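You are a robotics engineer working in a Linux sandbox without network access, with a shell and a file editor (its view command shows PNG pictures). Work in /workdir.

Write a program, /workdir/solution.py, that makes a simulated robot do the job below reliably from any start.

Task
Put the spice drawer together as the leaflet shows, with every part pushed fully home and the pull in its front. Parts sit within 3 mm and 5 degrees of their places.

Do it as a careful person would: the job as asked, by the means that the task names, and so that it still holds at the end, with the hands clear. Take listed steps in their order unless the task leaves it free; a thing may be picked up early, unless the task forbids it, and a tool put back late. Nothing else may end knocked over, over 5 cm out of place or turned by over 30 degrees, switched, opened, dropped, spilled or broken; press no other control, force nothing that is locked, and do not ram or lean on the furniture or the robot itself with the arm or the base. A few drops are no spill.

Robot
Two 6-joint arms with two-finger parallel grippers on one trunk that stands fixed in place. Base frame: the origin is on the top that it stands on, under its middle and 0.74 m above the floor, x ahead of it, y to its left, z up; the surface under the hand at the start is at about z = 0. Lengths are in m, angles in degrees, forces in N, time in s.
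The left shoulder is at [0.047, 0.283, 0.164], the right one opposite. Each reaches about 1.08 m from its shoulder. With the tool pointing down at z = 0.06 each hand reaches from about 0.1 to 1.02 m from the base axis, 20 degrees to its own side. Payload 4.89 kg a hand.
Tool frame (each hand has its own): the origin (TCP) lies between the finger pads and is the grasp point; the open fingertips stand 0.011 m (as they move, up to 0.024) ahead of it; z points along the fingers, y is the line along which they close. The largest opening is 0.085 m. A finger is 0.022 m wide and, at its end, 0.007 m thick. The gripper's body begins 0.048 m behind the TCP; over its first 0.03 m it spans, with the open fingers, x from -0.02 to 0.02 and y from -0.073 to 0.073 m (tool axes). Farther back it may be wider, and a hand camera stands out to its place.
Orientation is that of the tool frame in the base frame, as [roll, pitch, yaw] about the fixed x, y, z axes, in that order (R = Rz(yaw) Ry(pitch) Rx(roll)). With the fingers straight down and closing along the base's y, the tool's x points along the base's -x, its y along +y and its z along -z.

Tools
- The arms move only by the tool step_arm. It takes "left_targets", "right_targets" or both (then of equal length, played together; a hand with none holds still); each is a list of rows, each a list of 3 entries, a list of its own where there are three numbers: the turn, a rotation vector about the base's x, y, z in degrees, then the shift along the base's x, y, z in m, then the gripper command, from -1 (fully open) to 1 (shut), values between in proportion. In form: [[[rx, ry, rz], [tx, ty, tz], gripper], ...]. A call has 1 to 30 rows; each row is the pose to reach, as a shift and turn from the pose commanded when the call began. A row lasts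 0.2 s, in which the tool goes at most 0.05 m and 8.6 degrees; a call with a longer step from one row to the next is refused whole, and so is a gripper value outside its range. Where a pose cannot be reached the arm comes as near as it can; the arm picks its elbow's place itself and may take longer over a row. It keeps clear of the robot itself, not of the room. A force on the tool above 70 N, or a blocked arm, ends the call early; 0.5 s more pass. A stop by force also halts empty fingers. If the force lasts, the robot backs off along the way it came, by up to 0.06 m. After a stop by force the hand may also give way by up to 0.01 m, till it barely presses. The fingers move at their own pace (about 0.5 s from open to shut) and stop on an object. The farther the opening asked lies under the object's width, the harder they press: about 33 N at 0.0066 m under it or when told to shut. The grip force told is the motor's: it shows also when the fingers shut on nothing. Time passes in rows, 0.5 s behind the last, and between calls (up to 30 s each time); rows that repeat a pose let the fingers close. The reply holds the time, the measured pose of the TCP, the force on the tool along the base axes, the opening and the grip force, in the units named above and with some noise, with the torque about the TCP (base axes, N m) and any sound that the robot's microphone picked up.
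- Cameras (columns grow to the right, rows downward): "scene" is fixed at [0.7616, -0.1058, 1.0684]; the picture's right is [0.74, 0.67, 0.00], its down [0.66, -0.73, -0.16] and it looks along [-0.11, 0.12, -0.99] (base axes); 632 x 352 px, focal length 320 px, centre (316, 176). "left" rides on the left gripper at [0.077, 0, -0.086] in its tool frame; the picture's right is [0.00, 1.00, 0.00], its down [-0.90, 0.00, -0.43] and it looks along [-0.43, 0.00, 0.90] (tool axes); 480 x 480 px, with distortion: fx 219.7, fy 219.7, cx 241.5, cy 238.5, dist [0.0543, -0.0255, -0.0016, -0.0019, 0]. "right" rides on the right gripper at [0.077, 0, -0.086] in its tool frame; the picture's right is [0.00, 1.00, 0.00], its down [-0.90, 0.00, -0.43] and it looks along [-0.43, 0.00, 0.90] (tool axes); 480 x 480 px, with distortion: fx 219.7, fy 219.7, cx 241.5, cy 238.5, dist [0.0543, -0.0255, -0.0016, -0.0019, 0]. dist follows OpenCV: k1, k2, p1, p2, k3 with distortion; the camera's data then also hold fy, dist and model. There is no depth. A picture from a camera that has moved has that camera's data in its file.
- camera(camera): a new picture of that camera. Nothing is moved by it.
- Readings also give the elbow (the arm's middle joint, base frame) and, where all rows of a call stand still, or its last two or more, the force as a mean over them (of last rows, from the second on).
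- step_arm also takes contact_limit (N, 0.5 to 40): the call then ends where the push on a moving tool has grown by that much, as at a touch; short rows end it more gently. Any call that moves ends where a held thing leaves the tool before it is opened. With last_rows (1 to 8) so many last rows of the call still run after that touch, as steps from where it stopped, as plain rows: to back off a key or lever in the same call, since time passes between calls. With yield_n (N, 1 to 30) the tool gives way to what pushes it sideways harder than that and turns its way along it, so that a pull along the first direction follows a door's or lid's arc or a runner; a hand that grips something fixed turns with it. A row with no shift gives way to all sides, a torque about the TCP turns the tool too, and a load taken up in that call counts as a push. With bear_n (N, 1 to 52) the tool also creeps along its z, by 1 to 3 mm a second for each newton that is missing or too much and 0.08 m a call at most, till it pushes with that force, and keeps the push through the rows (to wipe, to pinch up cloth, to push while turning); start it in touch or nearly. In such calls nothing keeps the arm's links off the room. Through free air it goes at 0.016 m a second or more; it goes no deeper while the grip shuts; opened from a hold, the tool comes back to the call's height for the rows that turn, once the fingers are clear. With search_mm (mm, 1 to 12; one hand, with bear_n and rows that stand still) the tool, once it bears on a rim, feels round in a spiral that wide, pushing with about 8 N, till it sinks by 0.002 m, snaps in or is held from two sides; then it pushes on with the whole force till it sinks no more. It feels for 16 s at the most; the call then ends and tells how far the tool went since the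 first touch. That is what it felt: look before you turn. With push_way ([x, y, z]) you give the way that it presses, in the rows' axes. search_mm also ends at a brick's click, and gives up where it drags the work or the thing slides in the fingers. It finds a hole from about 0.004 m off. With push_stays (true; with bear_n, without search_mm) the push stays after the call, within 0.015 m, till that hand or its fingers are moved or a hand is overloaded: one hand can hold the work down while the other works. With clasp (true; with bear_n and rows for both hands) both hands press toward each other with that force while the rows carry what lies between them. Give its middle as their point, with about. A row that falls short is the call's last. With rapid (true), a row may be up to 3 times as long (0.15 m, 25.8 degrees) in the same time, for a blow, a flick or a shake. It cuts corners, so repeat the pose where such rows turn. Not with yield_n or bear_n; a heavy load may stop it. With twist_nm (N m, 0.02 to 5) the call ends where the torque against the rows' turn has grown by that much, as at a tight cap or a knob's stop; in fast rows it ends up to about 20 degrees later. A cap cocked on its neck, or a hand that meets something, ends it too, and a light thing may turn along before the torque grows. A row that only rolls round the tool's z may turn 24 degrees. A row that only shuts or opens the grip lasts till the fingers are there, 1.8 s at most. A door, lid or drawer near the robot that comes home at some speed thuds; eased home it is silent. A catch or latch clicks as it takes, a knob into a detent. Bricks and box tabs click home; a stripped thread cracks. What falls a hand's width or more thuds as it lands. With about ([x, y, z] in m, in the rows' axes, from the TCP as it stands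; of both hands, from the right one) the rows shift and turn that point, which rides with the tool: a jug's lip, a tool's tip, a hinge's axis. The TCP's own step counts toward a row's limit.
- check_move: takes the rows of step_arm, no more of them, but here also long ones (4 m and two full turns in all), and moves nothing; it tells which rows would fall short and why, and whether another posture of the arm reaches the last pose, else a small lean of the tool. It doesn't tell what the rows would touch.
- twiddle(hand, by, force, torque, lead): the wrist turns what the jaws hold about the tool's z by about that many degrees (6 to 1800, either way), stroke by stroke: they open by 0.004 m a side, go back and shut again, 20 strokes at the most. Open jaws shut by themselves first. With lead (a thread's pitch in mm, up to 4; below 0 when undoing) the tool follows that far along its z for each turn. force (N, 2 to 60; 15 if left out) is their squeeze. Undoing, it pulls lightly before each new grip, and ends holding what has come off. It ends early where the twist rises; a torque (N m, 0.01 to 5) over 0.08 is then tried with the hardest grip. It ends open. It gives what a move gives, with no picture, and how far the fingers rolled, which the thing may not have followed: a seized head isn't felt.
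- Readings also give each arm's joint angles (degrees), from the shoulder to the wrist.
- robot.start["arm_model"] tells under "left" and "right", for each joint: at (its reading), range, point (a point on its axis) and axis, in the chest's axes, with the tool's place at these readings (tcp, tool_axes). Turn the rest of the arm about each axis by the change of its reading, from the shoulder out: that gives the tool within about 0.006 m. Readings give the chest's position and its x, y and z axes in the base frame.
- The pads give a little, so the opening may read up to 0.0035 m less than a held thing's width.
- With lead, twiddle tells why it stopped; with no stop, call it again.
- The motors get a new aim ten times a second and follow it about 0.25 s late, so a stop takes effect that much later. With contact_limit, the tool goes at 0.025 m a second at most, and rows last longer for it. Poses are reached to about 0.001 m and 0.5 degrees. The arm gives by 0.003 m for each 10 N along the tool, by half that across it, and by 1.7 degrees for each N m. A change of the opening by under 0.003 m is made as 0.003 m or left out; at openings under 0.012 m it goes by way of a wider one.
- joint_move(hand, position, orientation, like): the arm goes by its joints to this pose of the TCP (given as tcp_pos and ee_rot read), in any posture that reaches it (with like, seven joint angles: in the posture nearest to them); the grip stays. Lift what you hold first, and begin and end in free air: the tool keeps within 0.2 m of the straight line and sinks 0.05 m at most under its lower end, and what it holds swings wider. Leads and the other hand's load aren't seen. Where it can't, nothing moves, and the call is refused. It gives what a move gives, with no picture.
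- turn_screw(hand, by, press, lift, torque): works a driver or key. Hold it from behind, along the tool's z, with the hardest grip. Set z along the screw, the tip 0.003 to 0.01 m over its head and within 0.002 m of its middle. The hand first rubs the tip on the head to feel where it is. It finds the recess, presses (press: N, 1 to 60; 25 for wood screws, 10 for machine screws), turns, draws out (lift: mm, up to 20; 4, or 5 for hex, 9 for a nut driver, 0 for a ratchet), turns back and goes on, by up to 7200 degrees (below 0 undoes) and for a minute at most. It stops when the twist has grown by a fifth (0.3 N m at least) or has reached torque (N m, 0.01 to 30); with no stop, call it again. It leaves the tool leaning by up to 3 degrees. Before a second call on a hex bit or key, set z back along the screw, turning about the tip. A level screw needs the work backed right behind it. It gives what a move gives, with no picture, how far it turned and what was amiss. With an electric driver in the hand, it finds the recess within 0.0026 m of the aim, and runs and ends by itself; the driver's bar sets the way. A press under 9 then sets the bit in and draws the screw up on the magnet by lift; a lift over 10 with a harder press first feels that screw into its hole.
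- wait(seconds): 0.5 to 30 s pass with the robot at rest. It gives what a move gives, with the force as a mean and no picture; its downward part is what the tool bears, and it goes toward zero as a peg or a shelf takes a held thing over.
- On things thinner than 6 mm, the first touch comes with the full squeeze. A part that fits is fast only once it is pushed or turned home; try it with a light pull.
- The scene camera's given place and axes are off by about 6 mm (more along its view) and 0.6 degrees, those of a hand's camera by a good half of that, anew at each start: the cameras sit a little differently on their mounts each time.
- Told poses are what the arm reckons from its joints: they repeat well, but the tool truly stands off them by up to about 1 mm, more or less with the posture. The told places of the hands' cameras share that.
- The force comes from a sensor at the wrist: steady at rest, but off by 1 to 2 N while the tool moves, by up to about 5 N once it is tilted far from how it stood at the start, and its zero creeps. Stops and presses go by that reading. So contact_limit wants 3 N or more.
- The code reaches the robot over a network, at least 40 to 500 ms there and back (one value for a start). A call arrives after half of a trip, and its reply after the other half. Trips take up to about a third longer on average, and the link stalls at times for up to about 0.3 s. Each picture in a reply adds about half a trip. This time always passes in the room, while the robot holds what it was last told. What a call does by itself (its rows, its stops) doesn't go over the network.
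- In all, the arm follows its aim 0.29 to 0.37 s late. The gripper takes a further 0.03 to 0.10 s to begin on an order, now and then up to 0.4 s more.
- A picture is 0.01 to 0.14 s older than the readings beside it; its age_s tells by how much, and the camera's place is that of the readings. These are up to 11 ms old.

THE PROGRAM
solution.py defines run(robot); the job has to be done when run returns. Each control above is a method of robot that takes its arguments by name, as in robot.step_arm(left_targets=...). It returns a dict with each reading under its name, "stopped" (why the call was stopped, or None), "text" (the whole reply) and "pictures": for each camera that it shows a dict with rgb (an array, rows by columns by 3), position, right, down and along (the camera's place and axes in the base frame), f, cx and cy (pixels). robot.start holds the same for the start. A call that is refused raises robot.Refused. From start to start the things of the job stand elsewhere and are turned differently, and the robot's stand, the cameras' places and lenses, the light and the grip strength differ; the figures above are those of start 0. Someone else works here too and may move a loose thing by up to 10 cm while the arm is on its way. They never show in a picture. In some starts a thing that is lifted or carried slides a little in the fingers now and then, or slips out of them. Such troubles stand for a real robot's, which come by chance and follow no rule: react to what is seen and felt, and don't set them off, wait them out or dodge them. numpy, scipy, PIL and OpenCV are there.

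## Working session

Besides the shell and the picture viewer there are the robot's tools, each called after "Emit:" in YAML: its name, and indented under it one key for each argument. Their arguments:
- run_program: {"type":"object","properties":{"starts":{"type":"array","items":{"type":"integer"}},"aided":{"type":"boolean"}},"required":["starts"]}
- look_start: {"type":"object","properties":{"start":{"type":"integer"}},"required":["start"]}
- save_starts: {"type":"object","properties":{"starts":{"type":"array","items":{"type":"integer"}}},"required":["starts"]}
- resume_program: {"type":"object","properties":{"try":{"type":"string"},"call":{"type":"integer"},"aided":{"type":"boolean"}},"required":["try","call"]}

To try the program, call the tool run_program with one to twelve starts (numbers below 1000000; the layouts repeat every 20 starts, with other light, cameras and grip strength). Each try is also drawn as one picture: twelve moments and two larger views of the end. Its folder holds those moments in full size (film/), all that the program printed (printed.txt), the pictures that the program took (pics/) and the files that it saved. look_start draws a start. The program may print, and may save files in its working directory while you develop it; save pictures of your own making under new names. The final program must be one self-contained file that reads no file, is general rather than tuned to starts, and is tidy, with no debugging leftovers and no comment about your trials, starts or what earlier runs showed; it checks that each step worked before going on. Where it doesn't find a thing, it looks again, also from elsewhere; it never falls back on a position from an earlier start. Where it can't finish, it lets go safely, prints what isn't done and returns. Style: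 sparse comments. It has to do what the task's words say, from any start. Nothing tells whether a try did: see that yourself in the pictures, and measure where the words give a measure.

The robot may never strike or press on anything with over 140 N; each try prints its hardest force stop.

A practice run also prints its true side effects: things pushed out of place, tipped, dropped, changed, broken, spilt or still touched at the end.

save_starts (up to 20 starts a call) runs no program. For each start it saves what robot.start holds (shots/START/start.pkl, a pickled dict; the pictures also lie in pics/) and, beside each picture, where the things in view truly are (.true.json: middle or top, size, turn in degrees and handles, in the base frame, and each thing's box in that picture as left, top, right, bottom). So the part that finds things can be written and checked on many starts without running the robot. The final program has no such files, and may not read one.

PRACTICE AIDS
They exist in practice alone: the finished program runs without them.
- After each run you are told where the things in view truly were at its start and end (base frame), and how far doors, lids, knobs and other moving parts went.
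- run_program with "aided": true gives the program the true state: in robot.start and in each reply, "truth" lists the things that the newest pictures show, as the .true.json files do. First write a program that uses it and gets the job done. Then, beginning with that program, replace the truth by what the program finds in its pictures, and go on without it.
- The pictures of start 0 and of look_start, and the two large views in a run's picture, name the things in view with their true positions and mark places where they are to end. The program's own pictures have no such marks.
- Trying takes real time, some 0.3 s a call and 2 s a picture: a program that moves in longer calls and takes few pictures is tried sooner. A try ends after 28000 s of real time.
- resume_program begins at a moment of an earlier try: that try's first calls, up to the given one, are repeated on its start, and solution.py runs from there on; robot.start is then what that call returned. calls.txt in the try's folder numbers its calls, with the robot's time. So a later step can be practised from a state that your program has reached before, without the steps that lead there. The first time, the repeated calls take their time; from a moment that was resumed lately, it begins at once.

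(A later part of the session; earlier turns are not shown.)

```bash
cd /workdir && cat src/f_job.py dev/dbg.py dev/hooks.py dev/e6.py dev/l.py dev/off.py
```

```text
# ---------------------------------------------------------------- the job

TOE_OUT = 0.45
FINGER = 7.0
NUDGES = [(0, 0), (0, 0), (0, 0.6), (0, -0.6), (-0.6, 0), (0.6, 0), (-0.6, 0.6), (0.6, -0.6), (-0.6, -0.6), (0.6, 0.6)]
SLAT_NUDGES = [(0, 0), (0, 0), (1, 0), (-1, 0), (0, 1), (0, -1)]


class Job(Bench):
    def grasps(self, part, arm):
        """Poses of the tool on the part."""
        across = -90 * arm.side
        if part.shape is SLAT:
            return [hand(0, 0, fingertip(48) - 2, across)]
        if part is self.pull:
            return [pose((13, 0, 0), (0, pitch, 0)) @ hand(z=fingertip(26) - depth) for pitch, depth in ((0, 7), (-10, 4))]
        if part is self.short:
            return [hand(0, y * arm.side, 32, across) for y in (22, -22)]
        return [{self.front: hand(0, 0, 48, across), self.back: hand(0, 0, 40, across), self.long: hand(0, 0, 32, -90)}.get(part, hand(-43, 0, 42))]

    def choose_arm(self, part):
        """The arm and the grasp that take the part most easily; it may be taken as turned in any way that leaves it alike."""
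        alike = {SLAT: [(0, 0, 180)], LONG: [(0, 0, 180)], SHORT: [(0, 0, 180)], PULL: [(15, 0, 0), (-15, 0, 0)]}.get(part.shape, [])
        options = []
        for arm, turn in product(self.arms, [(0, 0, 0)] + alike):
            for rank, grasp in enumerate(self.grasps(part, arm)):
                place = part.T @ pose(turn=turn)
                T = place @ grasp
                strain = max(arm.strain(T, self.easel), arm.strain(self.front.T @ part.home @ grasp, self.easel))
                aside = arm.side * apply(inv(self.board.T), part.middle)[1]
                options.append((30 * strain + 10 * rank + abs(turn[0]) + 0.3 * (abs(arm.twist(T)) - aside), arm, place, grasp))
        _, arm, part.T, part.grasp = min(options, key=lambda option: option[0])
        return arm

    def pick(self, part):
        arm = self.choose_arm(part)
        self.park(arm.other)
        arm.travel(at(z=55) @ part.T @ part.grasp, part.thickness + 24)
        self.look_at_loose(arm, part)
        if not part.known:
            raise Trouble(f"the {part.name} is no longer where it was")
        T = inv(arm.error) @ part.T @ part.grasp @ at(y=-arm.centre)
        arm.go(at(z=45) @ T)
        if arm.go(T, pace=5, rest=1, contact_limit=6):
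            raise Trouble(f"the fingers met something beside the {part.name}")
        arm.grip(part)
        arm.shift((0, 0, 16), pace=8)

    def release(self, arm):
        part = arm.let_go()
        arm.set_opening(part.thickness + 10)
        part.attach(self.front)

    def present(self, part, place, watch):
        """Holds the part at the place while the other hand looks on."""
        arm, helper = part.parent, part.parent.other
        self.park(helper)
        arm.travel(place @ inv(part.T), rest=0)
        self.watch(helper, *watch)
        self.look_at_drawer()
        arm.centre = (part.T @ part.grasp)[1, 3]

    def line_up(self, part, goal, keys, slack):
        """Of the aims that the arm can take, the one that brings the part's key points nearest to their goal."""
        arm = part.parent
        near, steps, options = snap(inv(arm.error) @ goal @ inv(part.T)), grid((1, 1, 1)), []
        for turn in steps:
            T = from_angles(near[:3, 3], angles_of(near) + 0.5 * turn)
            off = inv(goal) @ arm.error @ T @ part.T
            miss = apply(off, keys) - keys + (steps @ goal[:3, :3])[:, None]
            cost = ((miss / slack) ** 2).sum(2).mean(1) + (norm(turn_of(off)) / 1.2) ** 2
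            options.append((cost.min(), pose(steps[cost.argmin()]) @ T))
        return min(options, key=lambda option: option[0])[1]

    def across(self, x, z):
        """The frame midway between like points of the two sides."""
        a, b = (apply(self.sides[s].pose(), (x, 0, z)) for s in (1, -1))
        return at(*(a + b) / 2, np.degrees(np.arctan2(*(a - b)[1::-1])) - 90)

    def lower(self, part, goal, keys, slack, rims, watch):
        """Slides the part down to its goal, feeling at each rim (a height above the goal) whether it has caught."""
        arm = part.parent
        self.present(part, goal() @ at(z=rims[0] + 15), watch)
        for nudge in NUDGES:
            line = self.line_up(part, goal() @ at(*nudge), np.array(keys), np.array(slack))
            line[2, 3] = (inv(arm.error) @ goal() @ inv(part.T))[2, 3]
            while rims and self.passes(arm, at(z=rims[0]) @ line):
                rims = rims[1:]
            if not rims:
                break
            arm.go(at(z=rims[0] + 5) @ line, pace=8, rest=2)
            self.look_at_drawer()
        else:
            raise Trouble(f"the {part.name} does not go in")
        if not arm.go(at(z=2) @ line, pace=4, rest=1, contact_limit=10):
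            arm.go(at(z=-1) @ line, line, pace=1.5)
        self.release(arm)
        arm.shift((0, 0, 60), pace=20, rest=2)
        self.look_at_drawer(part, (3, 3, 12, 0, 0, 0))

    def passes(self, arm, T):
        """Whether the tool goes down through this pose without meeting anything."""
        arm.go(at(z=2) @ T, pace=4, rest=3)
        force, torque = arm.force, arm.torque
        stopped = arm.go(at(z=-3.5) @ T, pace=4, rest=3, contact_limit=5)
        return not stopped and (arm.force - force)[2] < 2.2 and abs((arm.torque - torque) @ T[:3, 1]) < 0.12

    def fit_side(self, part):
        s = np.sign(part.home[1, 3])
        self.lower(part, lambda: self.front.T @ part.home @ at(-0.4, 0, 0, -s * TOE_OUT), [(0, 0, 5.4)], (0.5, 0.3, 9), [52.6],
                   (36, s * SIDE_Y, 72, 108, 40))

    def square_sides(self, least):
        """The sides swivel in their dovetails; sees that together they stand out by at least that angle, and not much more."""
        for _ in range(3):
            out = {s: -s * yaw_of(side.T) for s, side in self.sides.items()}
            if least < sum(out.values()) < 1.8 and max(map(abs, out.values())) < 1.6:
                return
            s = max(out, key=lambda s: abs(out[s] - TOE_OUT))
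            arm, side = self.arms[s < 0], self.sides[s]
            side_T = side.home @ at(yaw=-s * TOE_OUT)
            T = self.front.T @ side_T @ hand(-140, 0, 62) @ at(y=-arm.centre)
            self.park(arm.other)
            arm.travel(at(z=40) @ T, 26)
            arm.go(inv(arm.error) @ T, pace=5, contact_limit=6)
            arm.set_opening(0)
            arm.set_opening(26)
            arm.shift((0, 0, 70), pace=20)
            side.T = side_T
            self.watch(arm.other, 15, 0, 75, 130, 30)
            self.look_at_drawer()

    def brace(self, arm, x):
        """Sets the shut fingers against the drawer's front or back, so that it can't slide away."""
        out = np.sign(x)
        finger = self.easiest(arm, [self.front.T @ pose((x + out * gap, 0, z), (0, out * lean, 0)) @ hand(z=fingertip(0), heading=-90 * arm.side)
                                    for gap, z, lean in ((9, 10, 20), (10.5, 14, 12), (12, 22, 6), (13, 25, 1))])
        arm.travel(pose(10 * out * self.front.T[:3, 0]) @ finger, 0, rest=0)
        arm.go(inv(arm.error) @ finger, pace=4, rest=3)
        self.look_at_drawer()

    def fit_slat(self, part):
        arm = part.parent
        corners = np.array([(SLAT_WIDTH / 2, y, 3) for y in (56, -56)])
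        mouth = lambda: self.across(SIDE_END, SLAT_Z)
        self.present(part, mouth() @ at(-36, 0, 4), (-110, 0, 101, 100, 35))
        self.brace(arm.other, 9)
        for z, tilt in SLAT_NUDGES:
            # One corner goes in first and is set against its groove's bottom, which leaves the other all the play.
            before, *way = (self.line_up(part, mouth() @ pose((depth - SLAT_WIDTH / 2, y, z), (tilt, 0, yaw)), corners, np.array((3, 0.8, 0.5)))
                            for depth, y, yaw in ((-7, -0.5, -3.5), (0.5, -0.5, -3.5), (0.5, 3, -3.5), (5, 1.5, 0), (9, 0, 0), (28, 0, 0)))
            arm.go(before, pace=4, rest=2)
            arm.go(*way, pace=2.5, rest=1, contact_limit=9)
            self.look_at_drawer()
            if apply(inv(mouth()) @ part.pose(), corners)[:, 0].min() > 21:
                self.release(arm)
                return self.push_slat(arm, part)
            arm.go(before, pace=5, rest=2)
            self.look_at_drawer()
        raise Trouble(f"the {part.name} does not go into the grooves")

    def push_slat(self, arm, part):
        """Pushes a slat that lies in the grooves home, in strokes, for the fingertips stick to its edge and bear down on it."""
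        def finger(x, goal, z=0):
            lean = np.clip(35 + 0.2 * goal, 5, 28)
            edge = pose((x - SLAT_WIDTH / 2, 0, 3.5 + 0.16 * lean + z), (0, -lean, 0))
            return inv(arm.error) @ self.front.T @ edge @ hand(-FINGER, 0, fingertip(0), -90 * arm.side)
        end = part.home[0, 3]
        for force in (10, 12, 16, 20):
            x = part.T[0, 3]
            arm.go(at(z=16) @ arm.aim, finger(x - 7, x, 20), pace=20)
            arm.set_opening(0)
            for goal in [*np.arange(x + 18, end - 10, 35), end + 4 + 0.5 * force]:
                if arm.go(finger(x - 6, goal), finger(goal, goal), pace=5, contact_limit=force):
                    break
                x = goal
            tip = apply(inv(self.front.T) @ arm.error @ arm.pose, (0, 0, fingertip(0)))
            part.T = at(min(tip[0] + FINGER + SLAT_WIDTH / 2 + 4, end), 0, SLAT_Z)
            x = min(part.T[0, 3] - 8, -70)
            arm.go(pose(-6 * self.front.T[:3, 0]) @ arm.aim, finger(x, x, 68), pace=20, rest=2)
            self.look_at_drawer(part, (15, 0, 0, 0, 0, 0))
            if part.T[0, 3] > end - 1.2:
                return
        raise Trouble(f"the {part.name} is not home")

    def fit_back(self, part):
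        self.lower(part, lambda: self.across(BACK_DADO, 0), [(0, 55, 0), (0, -55, 0)], (0.3, 0.6, 9), [52], (-45, 0, 101, 110, 35))

    def fit_long(self, part):
        def goal():
            a, b = apply(self.back.pose(), (1, 0, FLOOR_Z)), apply(self.front.T, (-5.1, 0, FLOOR_Z))
            T = at(*(a + b) / 2, np.degrees(np.arctan2(*(a - b)[1::-1])) - 90)
            return T @ at(y=np.clip((inv(T) @ self.across(CROSS_DADO, FLOOR_Z))[1, 3], -0.4, 0.4))
        self.lower(part, goal, [(0, 75, 0), (0, -75, 0)], (0.3, 0.5, 9), [47, 40.6], (-5, 0, 80, 115, 40))

    def fit_short(self, part):
        def goal():
            T = self.across(CROSS_DADO, FLOOR_Z)
            return T @ at(*np.clip(0.6 * (inv(T) @ self.long.pose())[:2, 3], -0.5, 0.5))
        self.lower(part, goal, [(0, 54, 0), (0, -54, 0)], (0.3, 0.3, 9), [41, 18], (35, 0, 101, 110, 35))

    def install(self, part):
        if part.shape is SLAT or part is self.back:
            self.square_sides(-0.4 if part.shape is SLAT else -0.2)
        self.pick(part)
        fitting = {SLAT: self.fit_slat, BACK: self.fit_back, LONG: self.fit_long, SHORT: self.fit_short, PULL: self.fit_pull}
        fitting.get(part.shape, self.fit_side)(part)

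import pickle, traceback, os
np.set_printoptions(precision=2,suppress=True,linewidth=200)
def p6(T): return np.r_[T[:3,3],turn_of(T)]
def overlay(view,parts,name,scale=2,hands=False):
    im=cv2.resize(view.rgb[:,:,::-1],None,fx=scale,fy=scale,interpolation=cv2.INTER_CUBIC)
    for part,i,uv,normal,al in view.edges(parts,parts):
        e,s=view.offsets(uv,normal,1.5)
        for p,a,b,c in zip(uv,e,s,al):
            q=(p+0.5)*scale-0.5
            cv2.circle(im,(int(round(q[0])),int(round(q[1]))),1,(0,255,0) if abs(a)<0.8 and b>5 else (0,0,255) if c else (255,128,0),-1)
    cv2.imwrite(name+'.jpg',im)
def job_state(j):
    return dict(arms=[(a.told_mount,a.mount.T,a.command,a.aim,a.error,a.foot,getattr(a.held,'name',None)) for a in j.arms],
        parts=[(p.T,p.known,getattr(p.parent,'name',None)) for p in j.parts],board=j.board.T,leaflet=j.leaflet.T,
        grasps=[p.grasp for p in j.parts],more=[(a.adrift,a.centre) for a in j.arms],extra={k:v for k,v in vars(j).items() if k in ('site','stands')},state={k:v for k,v in j.rig.state.items() if k not in('pictures','truth')})
def set_state(j,d):
    by={x.name:x for x in j.parts+j.arms}
    for a,m in zip(j.arms,d['arms']):
        a.told_mount,a.mount.T,a.command,a.aim,a.error,a.foot=m[:6]; a.held=by.get(m[6])
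    for a,m in zip(j.arms,d.get('more',[])): a.adrift,a.centre=m
    for p,g in zip(j.parts,d.get('grasps',[])): p.grasp=g
    for p,(T,k,par) in zip(j.parts,d['parts']): p.T,p.known,p.parent=T,k,by.get(par)
    j.board.T,j.leaflet.T=d['board'],d['leaflet']; j.easel=cKDTree(apply(j.leaflet.T,EASEL)); vars(j).update(d['extra'])
class Fake:
    def __init__(s,start): s.start=start
def blank_job():
    return Job(Fake(pickle.load(open('/workdir/shots/0/start.pkl','rb'))))
def extra(rig): return [l[:150] for l in rig.state['text'].split('\n') if not l.startswith(('left_','right_','chest','clock')) and 'joints allow' not in l]

LOG=open('log.txt','w'); CALLS=[0]; JOB=[None]; NV=[0]
def log(*a,show=False):
    j=JOB[0]; line='%4d %5.0f '%(CALLS[0],j.rig.state['clock'] if j else 0)+' '.join(map(str,a))
    LOG.write(line+'\n'); LOG.flush()
    if show: print(line)
class Counting:
    def __init__(s,r): s.r=r; s.start=r.start; s.Refused=r.Refused; s.shots={}
    def __getattr__(s,k):
        f=getattr(s.r,k)
        def g(**kw):
            CALLS[0]+=1; out=f(**kw)
            if k=='camera': s.shots[kw['camera']]=out['pictures'][kw['camera']]
            return out
        return g
def hook(cls,name):
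    def deco(f):
        old=getattr(cls,name); setattr(cls,name,lambda self,*a,**k:f(old,self,*a,**k))
    return deco
@hook(Arm,'play')
def _(old,a,poses,**o):
    try: return old(a,poses,**o)
    finally:
        j=JOB[0]; s=''
        if a.held and j: s=' part '+str(p6(inv(j.front.T@a.held.home)@a.held.pose()))
        log('  ',a.name[0],len(poses),o or '','at',a.pose[:3,3],'lag',a.pose[:3,3]-a.aim[:3,3],'F',a.force,'M',a.torque,'w %.1f'%a.width,s,*extra(a.rig))
@hook(Rig,'views')
def _(old,rig,*c,**k):
    vs=old(rig,*c,**k); j=JOB[0]
    if j and j.easel is not None:
        NV[0]+=1
        pickle.dump((job_state(j),{v.arm.name if v.arm else 'scene':rig.robot.shots.get(v.arm.name if v.arm else 'scene') for v in vs}),open('v%03d.pkl'%NV[0],'wb'))
    return vs
@hook(Bench,'refine')
def _(old,j,views,wanted,*a,**k):
    met=old(j,views,wanted,*a,**k)
    if a and a[0][0]==6: return met
    for v in views: overlay(v,j.known,'v%03d_%s'%(NV[0],v.arm.name))
    log('look',NV[0],' | '.join('%s %.2f/%d'%(p.name,*q) for p,q in met.items()))
    for p in wanted:
        log('      ',p.name,p6(inv(j.board.T)@p.T) if p.parent is None else p6(inv(p.home)@p.T) if p.parent is j.front else ('in hand',p6(p.T@p.grasp)))
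    return met
_search=search
def search(views,part,*a,**k):
    r=_search(views,part,*a,**k); log('search',part.name,'%.2f'%r,p6(inv(JOB[0].board.T)@part.T)); return r
_init=Trouble.__init__
def _t(self,*a): _init(self,*a); log('TROUBLE',*a,show=True)
Trouble.__init__=_t
def save(j,name):
    pickle.dump(job_state(j),open(name+'.pkl','wb')); log('SAVED',name)
@hook(Job,'install')
def _(old,j,part):
    save(j,'s%03d'%CALLS[0]); log('INSTALL',part.name); old(j,part)
def make_job(robot,resume=None):
    robot=Counting(robot)
    if resume:
        j=blank_job(); set_state(j,pickle.load(open(resume,'rb'))); j.rig.robot=robot; j.rig.state=robot.start
        CALLS[0]=int(resume[-7:-4])
    else: j=Job(robot)
    JOB[0]=j; return j

def fit_pull(j,part):
    arm=part.parent
    j.present(part,j.front.T@at(52,0,HOLE_Z),(125,0,75,85,40))
    j.brace(arm.other,-165)
    save(j,'s%03d'%CALLS[0])
    keys=np.array([(-19.,0,0)])
    for d in (-2,1,3,5,8,11,13,15):
        arm.go(j.line_up(part,j.front.T@at(28-d,0,HOLE_Z),keys,np.array((3,.3,.3))),pace=2,rest=3)
        if norm(arm.force)>20: break
    j.look_at_drawer()
Job.fit_pull=fit_pull
def run(robot):
    j=make_job(robot,RESUME)
    if not RESUME: j.survey(); log('board',p6(j.board.T),'leaflet',p6(j.leaflet.T),[p6(inv(a.told_mount)@a.mount.T) for a in j.arms])
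    for p in j.parts[1:]:
        if p.parent is not j.front: j.install(p)
import sys,re
# l.py log from to
a,b=int(sys.argv[2]),int(sys.argv[3])
for l in open(sys.argv[1]+'/log.txt'):
    n=int(l[:4])
    if a<=n<=b:
        l=re.sub(r'\[\s+','[',l.rstrip()); l=re.sub(r'\s+',' ',l).replace("{'contact_limit': ","c").replace('}','').replace("('in hand', array(","hand").replace('))','').replace(' ]',']')
        if len(sys.argv)>4 and not re.search(sys.argv[4],l): continue
        l=re.sub(r' lag \[[^\]]*\]','',l) if 'LAG' not in sys.argv else l
        print(l[:230])
import glob,pickle,json,time,sys
for f in sorted(glob.glob('/workdir/src/*.py')): exec(compile(open(f).read(),f,'exec'))
exec(open('/workdir/dev/dbg.py').read())
def start_of(n): return pickle.load(open(f'/workdir/shots/{n}/start.pkl','rb'))
def truth_of(n):
    out={}
    for f in glob.glob(f'/workdir/shots/{n}/pics/*.true.json'):
        for t in json.load(open(f))['things']: out[t['name']]=t
    return out
def load_view(path):
    d,pics=pickle.load(open(path,'rb')); j=blank_job(); set_state(j,d); j.rig.state=d['state']
    class R:
        def camera(s,camera): return {'pictures':pics}
    j.rig.robot=R(); j.pics=pics
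    return j
```

View /workdir/start0/pics/000_scene.png

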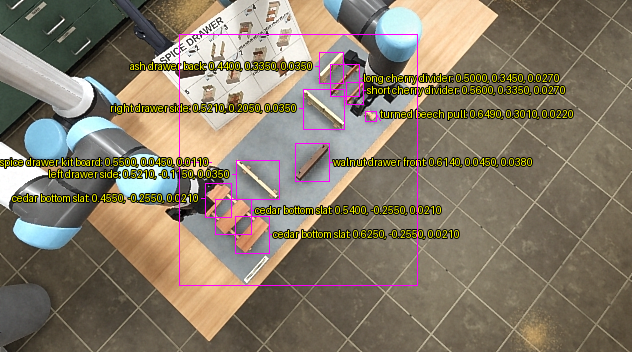

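```bash
cd /workdir && ls runs runs/028_start4 | head -150 && cat runs/028_start4/printed.txt | tail -30 && python3 dev/l.py runs/028_start4 268 310
```

```text
runs:
002_start1
003_start0
004_start0
005_start2
006_start2
007_start2
008_start2
009_start0
010_start2
011_start2
012_start1
012_start12
012_start15
012_start3
012_start6
012_start9
013_start2
014_start24
014_start25
014_start26
014_start27
014_start28
014_start30
014_start32
014_start37
015_start2
016_start2
017_start2
018_start2
019_start4
020_start4
021_start1
021_start12
021_start6
022_start4
023_start4
024_start4
025_start4
026_start4
027_start4
028_start4

runs/028_start4:
calls.txt
film
film.png
log.txt
pics
printed.txt
s075.pkl
s110.pkl
s148.pkl
s179.pkl
s199.pkl
s220.pkl
s271.pkl
s290.pkl
solution.py
v001.pkl
v001_right.jpg
v002.pkl
v002_left.jpg
v002_right.jpg
v003.pkl
v003_left.jpg
v003_right.jpg
v004.pkl
v004_left.jpg
v004_right.jpg
v005.pkl
v005_left.jpg
v005_right.jpg
v006.pkl
v006_left.jpg
v006_right.jpg
v007.pkl
v007_right.jpg
v008.pkl
v008_left.jpg
v008_right.jpg
v009.pkl
v009_left.jpg
v009_right.jpg
v010.pkl
v010_left.jpg
v010_right.jpg
v011.pkl
v011_left.jpg
v011_right.jpg
v012.pkl
v012_left.jpg
v012_right.jpg
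v013.pkl
v013_right.jpg
v014.pkl
v014_left.jpg
v014_right.jpg
v015.pkl
v015_left.jpg
v015_right.jpg
v016.pkl
v016_left.jpg
v016_right.jpg
v017.pkl
v017_left.jpg
v017_right.jpg
v018.pkl
v018_left.jpg
v019.pkl
v019_left.jpg
v019_right.jpg
v020.pkl
v020_left.jpg
v020_right.jpg
v021.pkl
v021_left.jpg
v022.pkl
v022_left.jpg
v022_right.jpg
v023.pkl
v023_left.jpg
v023_right.jpg
v024.pkl
v024_left.jpg
v025.pkl
v025_left.jpg
v025_right.jpg
v026.pkl
v026_left.jpg
v026_right.jpg
v027.pkl
v027_left.jpg
v027_right.jpg
v028.pkl
v028_left.jpg
v028_right.jpg
v029.pkl
v029_left.jpg
v029_right.jpg
v030.pkl
v030_left.jpg
v030_right.jpg
v031.pkl
v031_left.jpg
v031_right.jpg
v032.pkl
v032_left.jpg
v032_right.jpg
v033.pkl
 300   608 TROUBLE the pull is not where it should be
Traceback (most recent call last):
  File "solution.py", line 1215, in run
    if p.parent is not j.front: j.install(p)
                                ~~~~~~~~~^^^
  File "solution.py", line 1156, in <lambda>
    old=getattr(cls,name); setattr(cls,name,lambda self,*a,**k:f(old,self,*a,**k))
                                                               ~^^^^^^^^^^^^^^^^^
  File "solution.py", line 1191, in _
    save(j,'s%03d'%CALLS[0]); log('INSTALL',part.name); old(j,part)
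                                                        ~~~^^^^^^^^
  File "solution.py", line 1109, in install
    fitting.get(part.shape, self.fit_side)(part)
    ~~~~~~~~~~~~~~~~~~~~~~~~~~~~~~~~~~~~~~^^^^^^
  File "solution.py", line 1209, in fit_pull
    j.look_at_drawer()
    ~~~~~~~~~~~~~~~~^^
  File "solution.py", line 900, in look_at_drawer
    raise Trouble(f"the {part.name} is not where it should be")
<run_path>.Trouble: the pull is not where it should be
 268 549 l 1 at [541.2 -33. 51.6] F [1.6 0. 0.4] M [0.01 0.26 0.] w 16.0
 269 551 l 5 at [541.2 -32.9 111.5] F [1.1 0.2 -0.1] M [-0.02 0.17 -0.04] w 16.0
 271 551 look 32 front 0.90/427 | right side 0.90/437 | left side 0.94/209 | first slat 0.93/35 | second slat 0.00/0 | third slat 0.91/27 | back 0.89/108 | long divider 0.93/327 | short divider 0.97/186
 271 551 front [73.37 1.11 9.24 -0.02 0.08 -0.04]
 271 551 right side [-0.34 -0.07 0.01 0.05 0.02 -0.5]
 271 551 left side [-0.31 0.04 -0.01 0.08 -0.03 0.92]
 271 551 first slat [-0.92 0.09 0. -0.02 -0. 0.34]
 271 551 second slat [-2.13 -0.26 0. 0. 0. -0.21]
 271 551 third slat [1.15 0.59 0. 0. 0. -0.05]
 271 551 back [-0.04 -0.51 -0. 0.05 0.01 -0.04]
 271 551 long divider [-0.6 -0.16 0.11 -0.11 0.14 0.24]
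 271 551 short divider [-0.14 -0.43 0.12 -0.07 -0.01 0.03]
 271 551 SAVED s271
 271 551 INSTALL pull
 272 554 r 1 at [658.8 -176. 150.3] F [2.1 -0.9 -0.3] M [0.13 0.2 0.21] w 0.0
 274 559 r 12 at [519.9 -220.2 479.9] F [0.3 -0.3 0.3] M [0.05 0.03 0.] w 0.0
 275 560 l 1 at [541.7 -32. 150.] F [1.1 0. 0.] M [0.01 0.2 -0.04] w 16.0
 277 566 l 18 at [658.9 200.5 96.] F [1.4 -0.2 0.] M [0.06 0.26 0.01] w 50.0
 278 566 look 33 pull 0.73/58
 278 566 pull [99.65 255.87 22.33 0. -0.06 5.6]
 279 567 l 1 at [659.2 200.6 85.5] F [1.7 -0.7 0.3] M [0.13 0.24 0.01] w 50.0
 280 570 l 10 c6 at [658.4 201.2 41.] F [1.3 0.2 0.3] M [0.01 0.23 0.] w 50.0
 281 572 l 1 at [658.4 201.2 41.1] F [1.5 0.3 0.5] M [-0.01 0.26 0.] w 25.7
 282 573 l 2 at [658.9 200.8 57.3] F [1.5 -0.1 0.1] M [0.04 0.23 -0.04] w 25.7 part [10.55 254.36 -2.8 0.01 -0.15 5.64]
 283 577 l 13 at [684.9 -54. 60.3] F [1. 0.1 -0.2] M [-0.01 0.17 0.] w 25.7 part [36.68 0.37 0.03 -0.28 0.06 -0.21]
 284 581 r 17 at [748.8 -128.5 94.3] F [2.7 -1.3 0.4] M [0.11 0.25 0.3] w 0.0
 286 581 look 34 front 0.86/368 | right side 0.94/61 | left side 0.90/51 | first slat 0.95/45 | second slat 0.00/0 | third slat 0.00/0 | back 0.00/0 | long divider 0.73/33 | short divider 0.00/0 | pull 0.53/66
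 286 581 front [72.94 1.34 9.25 0. 0.03 -0.04]
 286 581 right side [-0.62 0.05 -0.01 -0.02 -0.02 -0.51]
 286 581 left side [-0.46 -0.23 -0.02 -0.09 -0.02 0.91]
 286 581 first slat [-0.79 0.09 0. 0. 0. 0.11]
 286 581 second slat [-2.13 -0.26 0. 0. 0. -0.21]
 286 581 third slat [1.15 0.59 0. 0. 0. -0.05]
 286 581 back [-0.04 -0.51 0. 0. 0. -0.04]
 286 581 long divider [-1.08 0.28 -0.01 -0. -0.02 0.67]
 286 581 short divider [-0.14 -0.43 0. 0. 0. 0.03]
 286 581 pull hand[-1.59, 0.64, -0.25, 0.11, 0.18, -0.16]
 287 588 r 19 at [431. -54.3 41.1] F [-0.1 -1. 1.7] M [0.13 0.08 0.08] w 0.0
 288 590 r 6 at [440.7 -53. 40.8] F [-0.4 -0.3 2.2] M [0. 0.08 0.05] w 0.0
 290 590 look 35 front 0.84/240 | right side 0.96/129 | left side 0.89/298 | first slat 0.92/45 | second slat 0.00/0 | third slat 0.00/0 | back 0.90/66 | long divider 0.76/176 | short divider 0.94/125 | pull 0.55/46
 290 590 front [73.33 1.22 9.29 -0. -0.07 -0.06]
 290 590 right side [-0.56 0.09 -0. 0.02 -0.05 -0.53]
 290 590 left side [-0.5 -0.17 0. -0.08 -0.09 0.93]
 290 590 first slat [-0.88 0.09 -0. 0. -0. 0.08]
 290 590 second slat [-2.13 -0.26 0. 0. 0. -0.21]
 290 590 third slat [1.15 0.59 0. 0. 0. -0.05]
 290 590 back [0.43 -0.59 0.02 0.01 0.02 -0.08]
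 290 590 long divider [-0.32 0.33 0.03 -0.03 -0.11 0.]
 290 590 short divider [0.42 -0.46 0.03 0.02 -0.04 -0.01]
 290 590 pull hand[-1.63, 0.64, -0.15, 0.12, 0.21, -0.12]
 290 590 SAVED s290
 291 595 l 15 at [661.9 -55. 59.8] F [2.3 0.1 0.4] M [0.03 0.36 -0.02] w 25.7 part [14.04 -0.13 -0.47 0.2 0.58 -0.44]
 292 597 l 5 at [658.8 -55. 59.5] F [1.3 -0.5 0.3] M [0.11 0.22 -0.01] w 25.7 part [10.91 -0.13 -0.75 0.2 0.68 -0.44]
 293 599 l 4 at [656.7 -55.4 59.9] F [1.4 0.2 -0.1] M [0.09 0.23 -0.02] w 25.7 part [8.81 -0.51 -0.35 0.2 0.68 -0.54]
 294 601 l 4 at [655. -54.9 60.2] F [1.7 -1.1 -0.1] M [0.1 0.25 -0.01] w 25.7 part [7.11 -0.03 -0.06 0.2 0.68 -0.44]
 295 603 l 5 at [652.1 -54.7 60.1] F [2.3 -0.2 -0.4] M [0.04 0.33 -0.02] w 25.7 part [4.24 0.17 -0.17 0.2 0.58 -0.44]
 296 605 l 5 at [649.1 -54.8 60.] F [1.9 0.2 0.5] M [-0.02 0.32 -0.03] w 25.7 part [1.21 0.07 -0.26 0.2 0.68 -0.44]
 297 606 l 4 at [647. -54.9 60.] F [1.8 0. -0.2] M [0.02 0.27 -0.03] w 25.7 part [-0.89 -0.03 -0.26 0.2 0.68 -0.44]
 298 608 l 4 at [645.6 -55. 60.] F [5.8 -0.1 -0.1] M [0.05 0.19 0.01] w 25.7 part [-2.23 -0.13 -0.29 0.2 0.48 -0.44]
 300 608 look 36 front 0.80/258 | right side 0.78/227 | left side 0.82/373 | first slat 0.63/73 | second slat 0.98/22 | third slat 0.00/0 | back 0.86/63 | long divider 0.71/206 | short divider 0.88/187 | pull 0.83/10
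 300 608 front [70.61 1.21 9.24 0.03 -0.07 -0.61]
 300 608 right side [0.21 0.06 -0.01 -0.03 -0.05 -0.1]
 300 608 left side [-0.05 -0.22 0.03 -0.14 -0.06 1.38]
 300 608 first slat [-0.31 0.1 0.01 -0. -0. 0.38]
 300 608 second slat [-1.39 -0.26 0. -0. 0. -0.11]
 300 608 third slat [1.15 0.59 0. 0. 0. -0.05]
 300 608 back [0.91 -1.72 0.02 0.08 0.04 -0.11]
 300 608 long divider [-0.78 0.3 -0.02 0.01 -0.1 0.56]
 300 608 short divider [0.69 -1. 0.13 0.11 -0.09 0.12]
 300 608 pull hand[-1.5 , 0.24, 0. , 0.12, 0.24, -0.12]
 300 608 TROUBLE the pull is not where it should be
```

View /workdir/runs/028_start4/film.png

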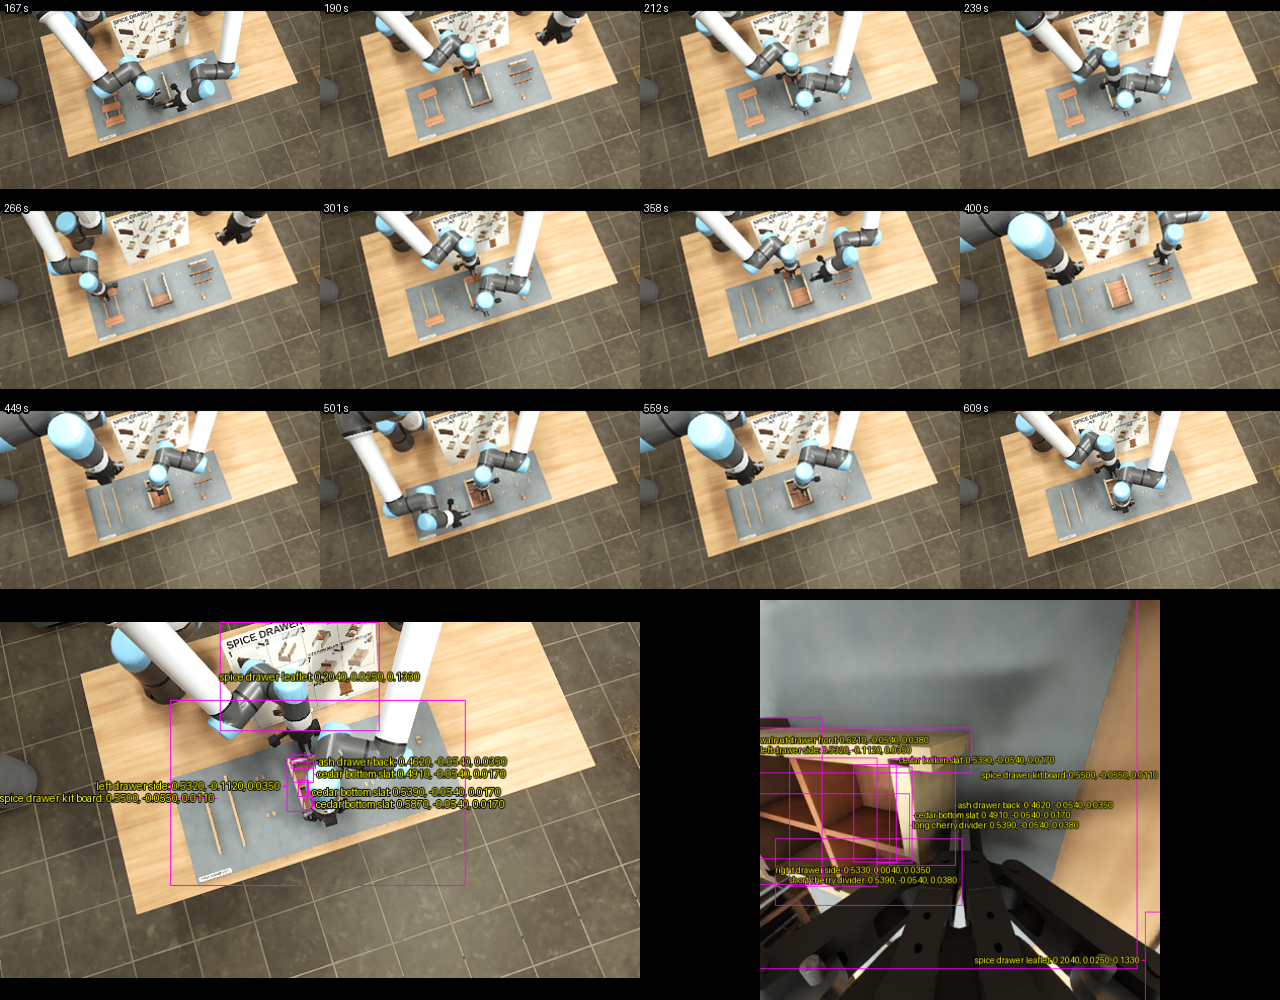

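```bash
cd /workdir && python3 dev/l.py runs/028_start4 220 268 . LAG | grep -v -E "slat \[|side \[|back \[|front \[" | cut -c1-210
```

```text
 220 471 look 23 front 0.83/329 | right side 0.78/479 | left side 0.89/498 | first slat 0.65/24 | second slat 0.87/56 | third slat 0.63/20 | back 0.77/131 | long divider 0.92/383
 220 471 long divider [-0.24 0.55 0.06 -0.12 -0.16 -0.05]
 220 471 SAVED s220
 220 471 INSTALL short divider
 221 476 r 11 at [520.2 -220.4 479.9] lag [0.2 -0.4 -0.1] F [0.8 -0.5 0.2] M [0.1 0.11 -0.01] w 0.0
 222 480 l 18 at [559.9 256.7 96.1] lag [-0.1 -0.3 0.1] F [0.5 -0.1 0.] M [0.04 0.1 0.] w 29.9
 223 480 look 24 short divider 0.95/155
 223 480 short divider [10.93 289.11 9.33 -0.06 -0.08 -0.01]
 224 482 l 1 at [559.5 255.7 85.9] lag [-0.5 -0.3 -0.1] F [1.4 -0.9 -0.8] M [0.15 0.24 0.] w 29.9
 225 485 l 10 c6 at [559.9 255.6 41.3] lag [-0.1 -0.4 0.3] F [0.6 0. -0.1] M [0. 0.11 0.01] w 29.9
 226 486 l 1 at [559.8 255.6 41.3] lag [-0.2 -0.4 0.3] F [1. -0.2 -0.2] M [0.02 0.16 0.01] w 6.0
 227 488 l 2 at [559.5 255.8 56.5] lag [-0.5 -0.2 -0.5] F [0.2 -0.2 -0.8] M [0.04 0.05 -0.04] w 6.0 part [20.39 287.85 3.99 0. -0.16 -0.15]
 228 491 l 13 at [540. -31.8 107.5] lag [0. 0.2 -0.5] F [1.2 -0.1 0.2] M [0.03 0.2 0.] w 6.0 part [0.23 0.39 55.86 -0.1 -0.06 -0.15]
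 229 495 r 15 at [658.9 -154.4 119.] lag [-0.1 -0.4 0.] F [1.7 -1.7 1.3] M [0.1 0.14 0.19] w 0.0
 231 495 look 25 front 0.88/413 | right side 0.93/439 | left side 0.93/153 | first slat 0.92/31 | second slat 0.82/2 | third slat 0.90/24 | back 0.88/107 | long divider 0.95/308 | short divider 0.81/210
 231 495 long divider [-0.57 0.58 0.09 -0.04 0.06 0.22]
 231 495 short divider hand[1.7 , 0.16, 0. , 0.11, 0.24, -0.11]
 232 499 l 7 at [540.8 -34.3 95.2] lag [-0.2 -0.3 0.2] F [0.8 0.4 -0.2] M [-0.03 0.14 0.] w 6.0 part [-0.82 -0.49 42.85 -0.06 0.52 0.12]
 233 501 l 5 c5 at [540.8 -34.1 90.3] lag [-0.2 -0.1 0.3] F [0.8 0.5 0.5] M [-0.02 0.13 0.01] w 6.0 part [-0.8 -0.34 37.99 -0.16 0.52 0.12]
 234 504 l 8 at [540.9 -34. 71.8] lag [-0.1 0. -0.2] F [0.8 0.2 -0.5] M [-0.03 0.16 0.] w 6.0 part [-0.64 -0.3 19.53 -0.26 0.52 0.11]
 235 505 l 5 c5 at [541.1 -34. 69.8] lag [0.1 0. -0.08] F [0.9 -0.1 0.5] M [0.05 0.19 -0.01] w 6.0 part [-0.38 -0.3 17.53 -0.26 0.42 0.12] stopped in row 3 (left hand): the force on the tool changed by as much 
 236 507 l 3 at [541.1 -34. 74.7] lag [0.1 0. -0.3] F [1.1 -0.4 -0.6] M [0.06 0.21 -0.02] w 6.0 part [-0.45 -0.3 22.43 -0.26 0.52 0.11]
 238 507 look 26 front 0.90/401 | right side 0.94/385 | left side 0.98/150 | first slat 0.88/21 | second slat 0.00/0 | third slat 0.96/13 | back 0.89/91 | long divider 0.90/207 | short divider 0.84/151
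 238 507 long divider [-0.3 0.3 0.11 -0.09 -0.04 0.1]
 238 507 short divider hand[1.35, -0. , -0.16, -0.07, 0.39, -0.02]
 239 510 l 4 at [541. -34. 71.4] lag [0. 0. -0.6] F [1. -0.4 -0.5] M [0.05 0.16 0.01] w 6.0 part [-0.52 -0.14 19.06 -0.25 -0.13 -0.13]
 240 512 l 5 c5 at [540.9 -34. 69.7] lag [-0.1 0. 0.01] F [1.2 -0.1 0.2] M [0.01 0.17 -0.02] w 6.0 part [-0.62 -0.14 17.36 -0.25 -0.13 -0.13] stopped in row 3 (left hand): the force on the tool changed by as mu
 241 513 l 3 at [540.8 -33.8 74.9] lag [-0.2 0.2 -0.1] F [0.5 0.3 0.] M [-0.06 0.09 -0.02] w 6.0 part [-0.73 0.06 22.56 -0.25 -0.13 -0.13]
 243 513 look 27 front 0.87/424 | right side 0.89/405 | left side 0.98/159 | first slat 0.79/21 | second slat 0.00/0 | third slat 0.89/13 | back 0.88/91 | long divider 0.91/206 | short divider 0.79/159
 243 513 long divider [-0.4 0.06 0.11 -0.09 0.05 0.15]
 243 513 short divider hand[1.43, -0.01, -0.16, -0.08, 0.53, 0.]
 244 517 l 4 at [541.1 -34.2 72.7] lag [0.1 -0.2 -0.3] F [1.3 0.3 0.1] M [-0.05 0.19 -0.03] w 6.0 part [-0.18 -0.06 19.93 0.37 -0.32 -0.15]
 245 518 l 5 c5 at [541. -33.9 69.8] lag [0. 0.1 0.] F [1.1 0.3 0.9] M [0. 0.21 -0.01] w 6.0 part [-0.27 0.24 17.03 0.37 -0.32 -0.15] stopped in row 3 (left hand): the force on the tool changed by as much as wa
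 246 520 l 3 at [541.1 -33.9 75.8] lag [0.1 0.1 -0.2] F [1.2 0.5 -0.4] M [-0.05 0.19 -0.04] w 6.0 part [-0.18 0.24 23.03 0.37 -0.32 -0.15]
 248 520 look 28 front 0.88/416 | right side 0.91/401 | left side 0.96/151 | first slat 0.98/23 | second slat 0.00/0 | third slat 0.90/14 | back 0.88/91 | long divider 0.85/209 | short divider 0.83/153
 248 520 long divider [-0.08 0. 0.05 -0.07 -0.17 0.09]
 248 520 short divider hand[1.28, 0.02, -0.14, -0.08, 0.51, 0.01]
 249 523 l 4 at [541. -33.8 72.] lag [0. 0.2 0.] F [1.5 0.1 0.] M [0.02 0.26 -0.01] w 6.0 part [-0.18 -0.39 19.9 -0.79 -0.77 -0.16]
 250 525 l 5 c5 at [541.1 -34. 69.4] lag [0.1 0. 0.09] F [0.8 -0.1 0.8] M [0.05 0.17 -0.03] w 6.0 part [-0.07 -0.6 17.3 -0.79 -0.77 -0.16] stopped in row 3 (left hand): the force on the tool changed by as much 
 251 526 l 3 at [540.8 -33.8 75.3] lag [-0.2 0.2 0.3] F [1.4 -0.3 -0.4] M [0.05 0.23 -0.02] w 6.0 part [-0.38 -0.39 23.2 -0.79 -0.77 -0.16]
 253 526 look 29 front 0.90/436 | right side 0.88/408 | left side 0.98/173 | first slat 0.77/23 | second slat 0.00/0 | third slat 0.96/13 | back 0.88/89 | long divider 0.91/205 | short divider 0.85/164
 253 526 long divider [-0.49 -0.07 0.13 -0.11 0.1 0.16]
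 253 526 short divider hand[0.77, 0.03, -0.55, -0.06, 0.56, 0.01]
 254 530 l 4 at [541.1 -33.9 72.3] lag [0.1 0.1 0.3] F [1.5 0. 0.1] M [0.01 0.22 -0.01] w 6.0 part [-0.4 -0.32 20.17 0.22 0.11 -0.14]
 255 531 l 5 c5 at [541. -34.1 69.8] lag [0. -0.1 -0.08] F [0.8 0.3 0.1] M [-0.02 0.11 -0.01] w 6.0 part [-0.49 -0.52 17.67 0.22 0.11 -0.14] stopped in row 3 (left hand): the force on the tool changed by as muc
 256 533 l 3 at [541.2 -34. 74.8] lag [0.2 0. -0.2] F [0.8 0. 0.1] M [0.02 0.15 -0.03] w 6.0 part [-0.3 -0.42 22.67 0.22 0.11 -0.14]
 258 533 look 30 front 0.89/433 | right side 0.92/403 | left side 0.98/169 | first slat 0.93/21 | second slat 0.00/0 | third slat 0.96/13 | back 0.87/91 | long divider 0.91/206 | short divider 0.90/155
 258 533 long divider [-0.4 -0.04 0.09 -0.09 0.11 0.14]
 258 533 short divider hand[0.85, 0. , -0.59, -0.05, 0.61, 0.02]
 259 536 l 4 at [542.1 -34.1 71.7] lag [0.1 -0.1 -0.3] F [1.2 0.5 0.1] M [-0.06 0.22 -0.01] w 6.0 part [0.58 -0.67 19.75 -0.32 -0.1 -0.17]
 260 538 l 5 c5 at [541.9 -34. 69.6] lag [-0.1 0. -0.09] F [1.2 0.2 0.8] M [-0.03 0.18 -0.01] w 6.0 part [0.39 -0.57 17.65 -0.32 -0.1 -0.17] stopped in row 3 (left hand): the force on the tool changed by as muc
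 261 539 l 3 at [541.9 -34.2 74.8] lag [-0.1 -0.2 -0.2] F [0.9 -0.1 -0.1] M [0.04 0.14 -0.04] w 6.0 part [0.38 -0.77 22.85 -0.32 -0.1 -0.17]
 263 539 look 31 front 0.90/397 | right side 0.90/399 | left side 0.82/168 | first slat 0.74/21 | second slat 0.00/0 | third slat 0.89/13 | back 0.89/91 | long divider 0.89/208 | short divider 0.89/155
 263 539 long divider [-0.45 -0.34 0.12 -0.09 -0.05 0.25]
 263 539 short divider hand[0.84, 0.03, -0.6 , -0.04, 0.66, 0.05]
 264 543 l 4 at [541.1 -32.9 72.1] lag [0.1 0.1 0.1] F [0.5 -0.4 -0.1] M [0.07 0.09 -0.04] w 6.0 part [-0.42 0.05 20.4 -1.03 -0.52 -0.05]
 265 545 l 5 c5 at [541. -32.7 66.7] lag [0. 0.3 -0.3] F [1.1 -0.2 0.5] M [0.04 0.15 -0.03] w 6.0 part [-0.51 0.24 15. -1.03 -0.52 -0.05]
 266 547 l 5 c10 at [541.1 -32.9 53.9] lag [0.1 0.1 -0.1] F [1.3 -0.3 0.2] M [0.04 0.19 -0.01] w 6.0 part [-0.4 0.02 2.2 -1.03 -0.52 -0.05]
 267 548 l 3 at [541.2 -33. 52.6] lag [0.2 0. 0.6] F [1.3 0. 3.2] M [0.12 0.26 0.] w 6.0 part [-0.29 0.02 0.82 -0.83 -0.52 -0.05]
 268 549 l 1 at [541.2 -33. 51.6] lag [0.2 0. -0.4] F [1.6 0. 0.4] M [0.01 0.26 0.] w 16.0
```

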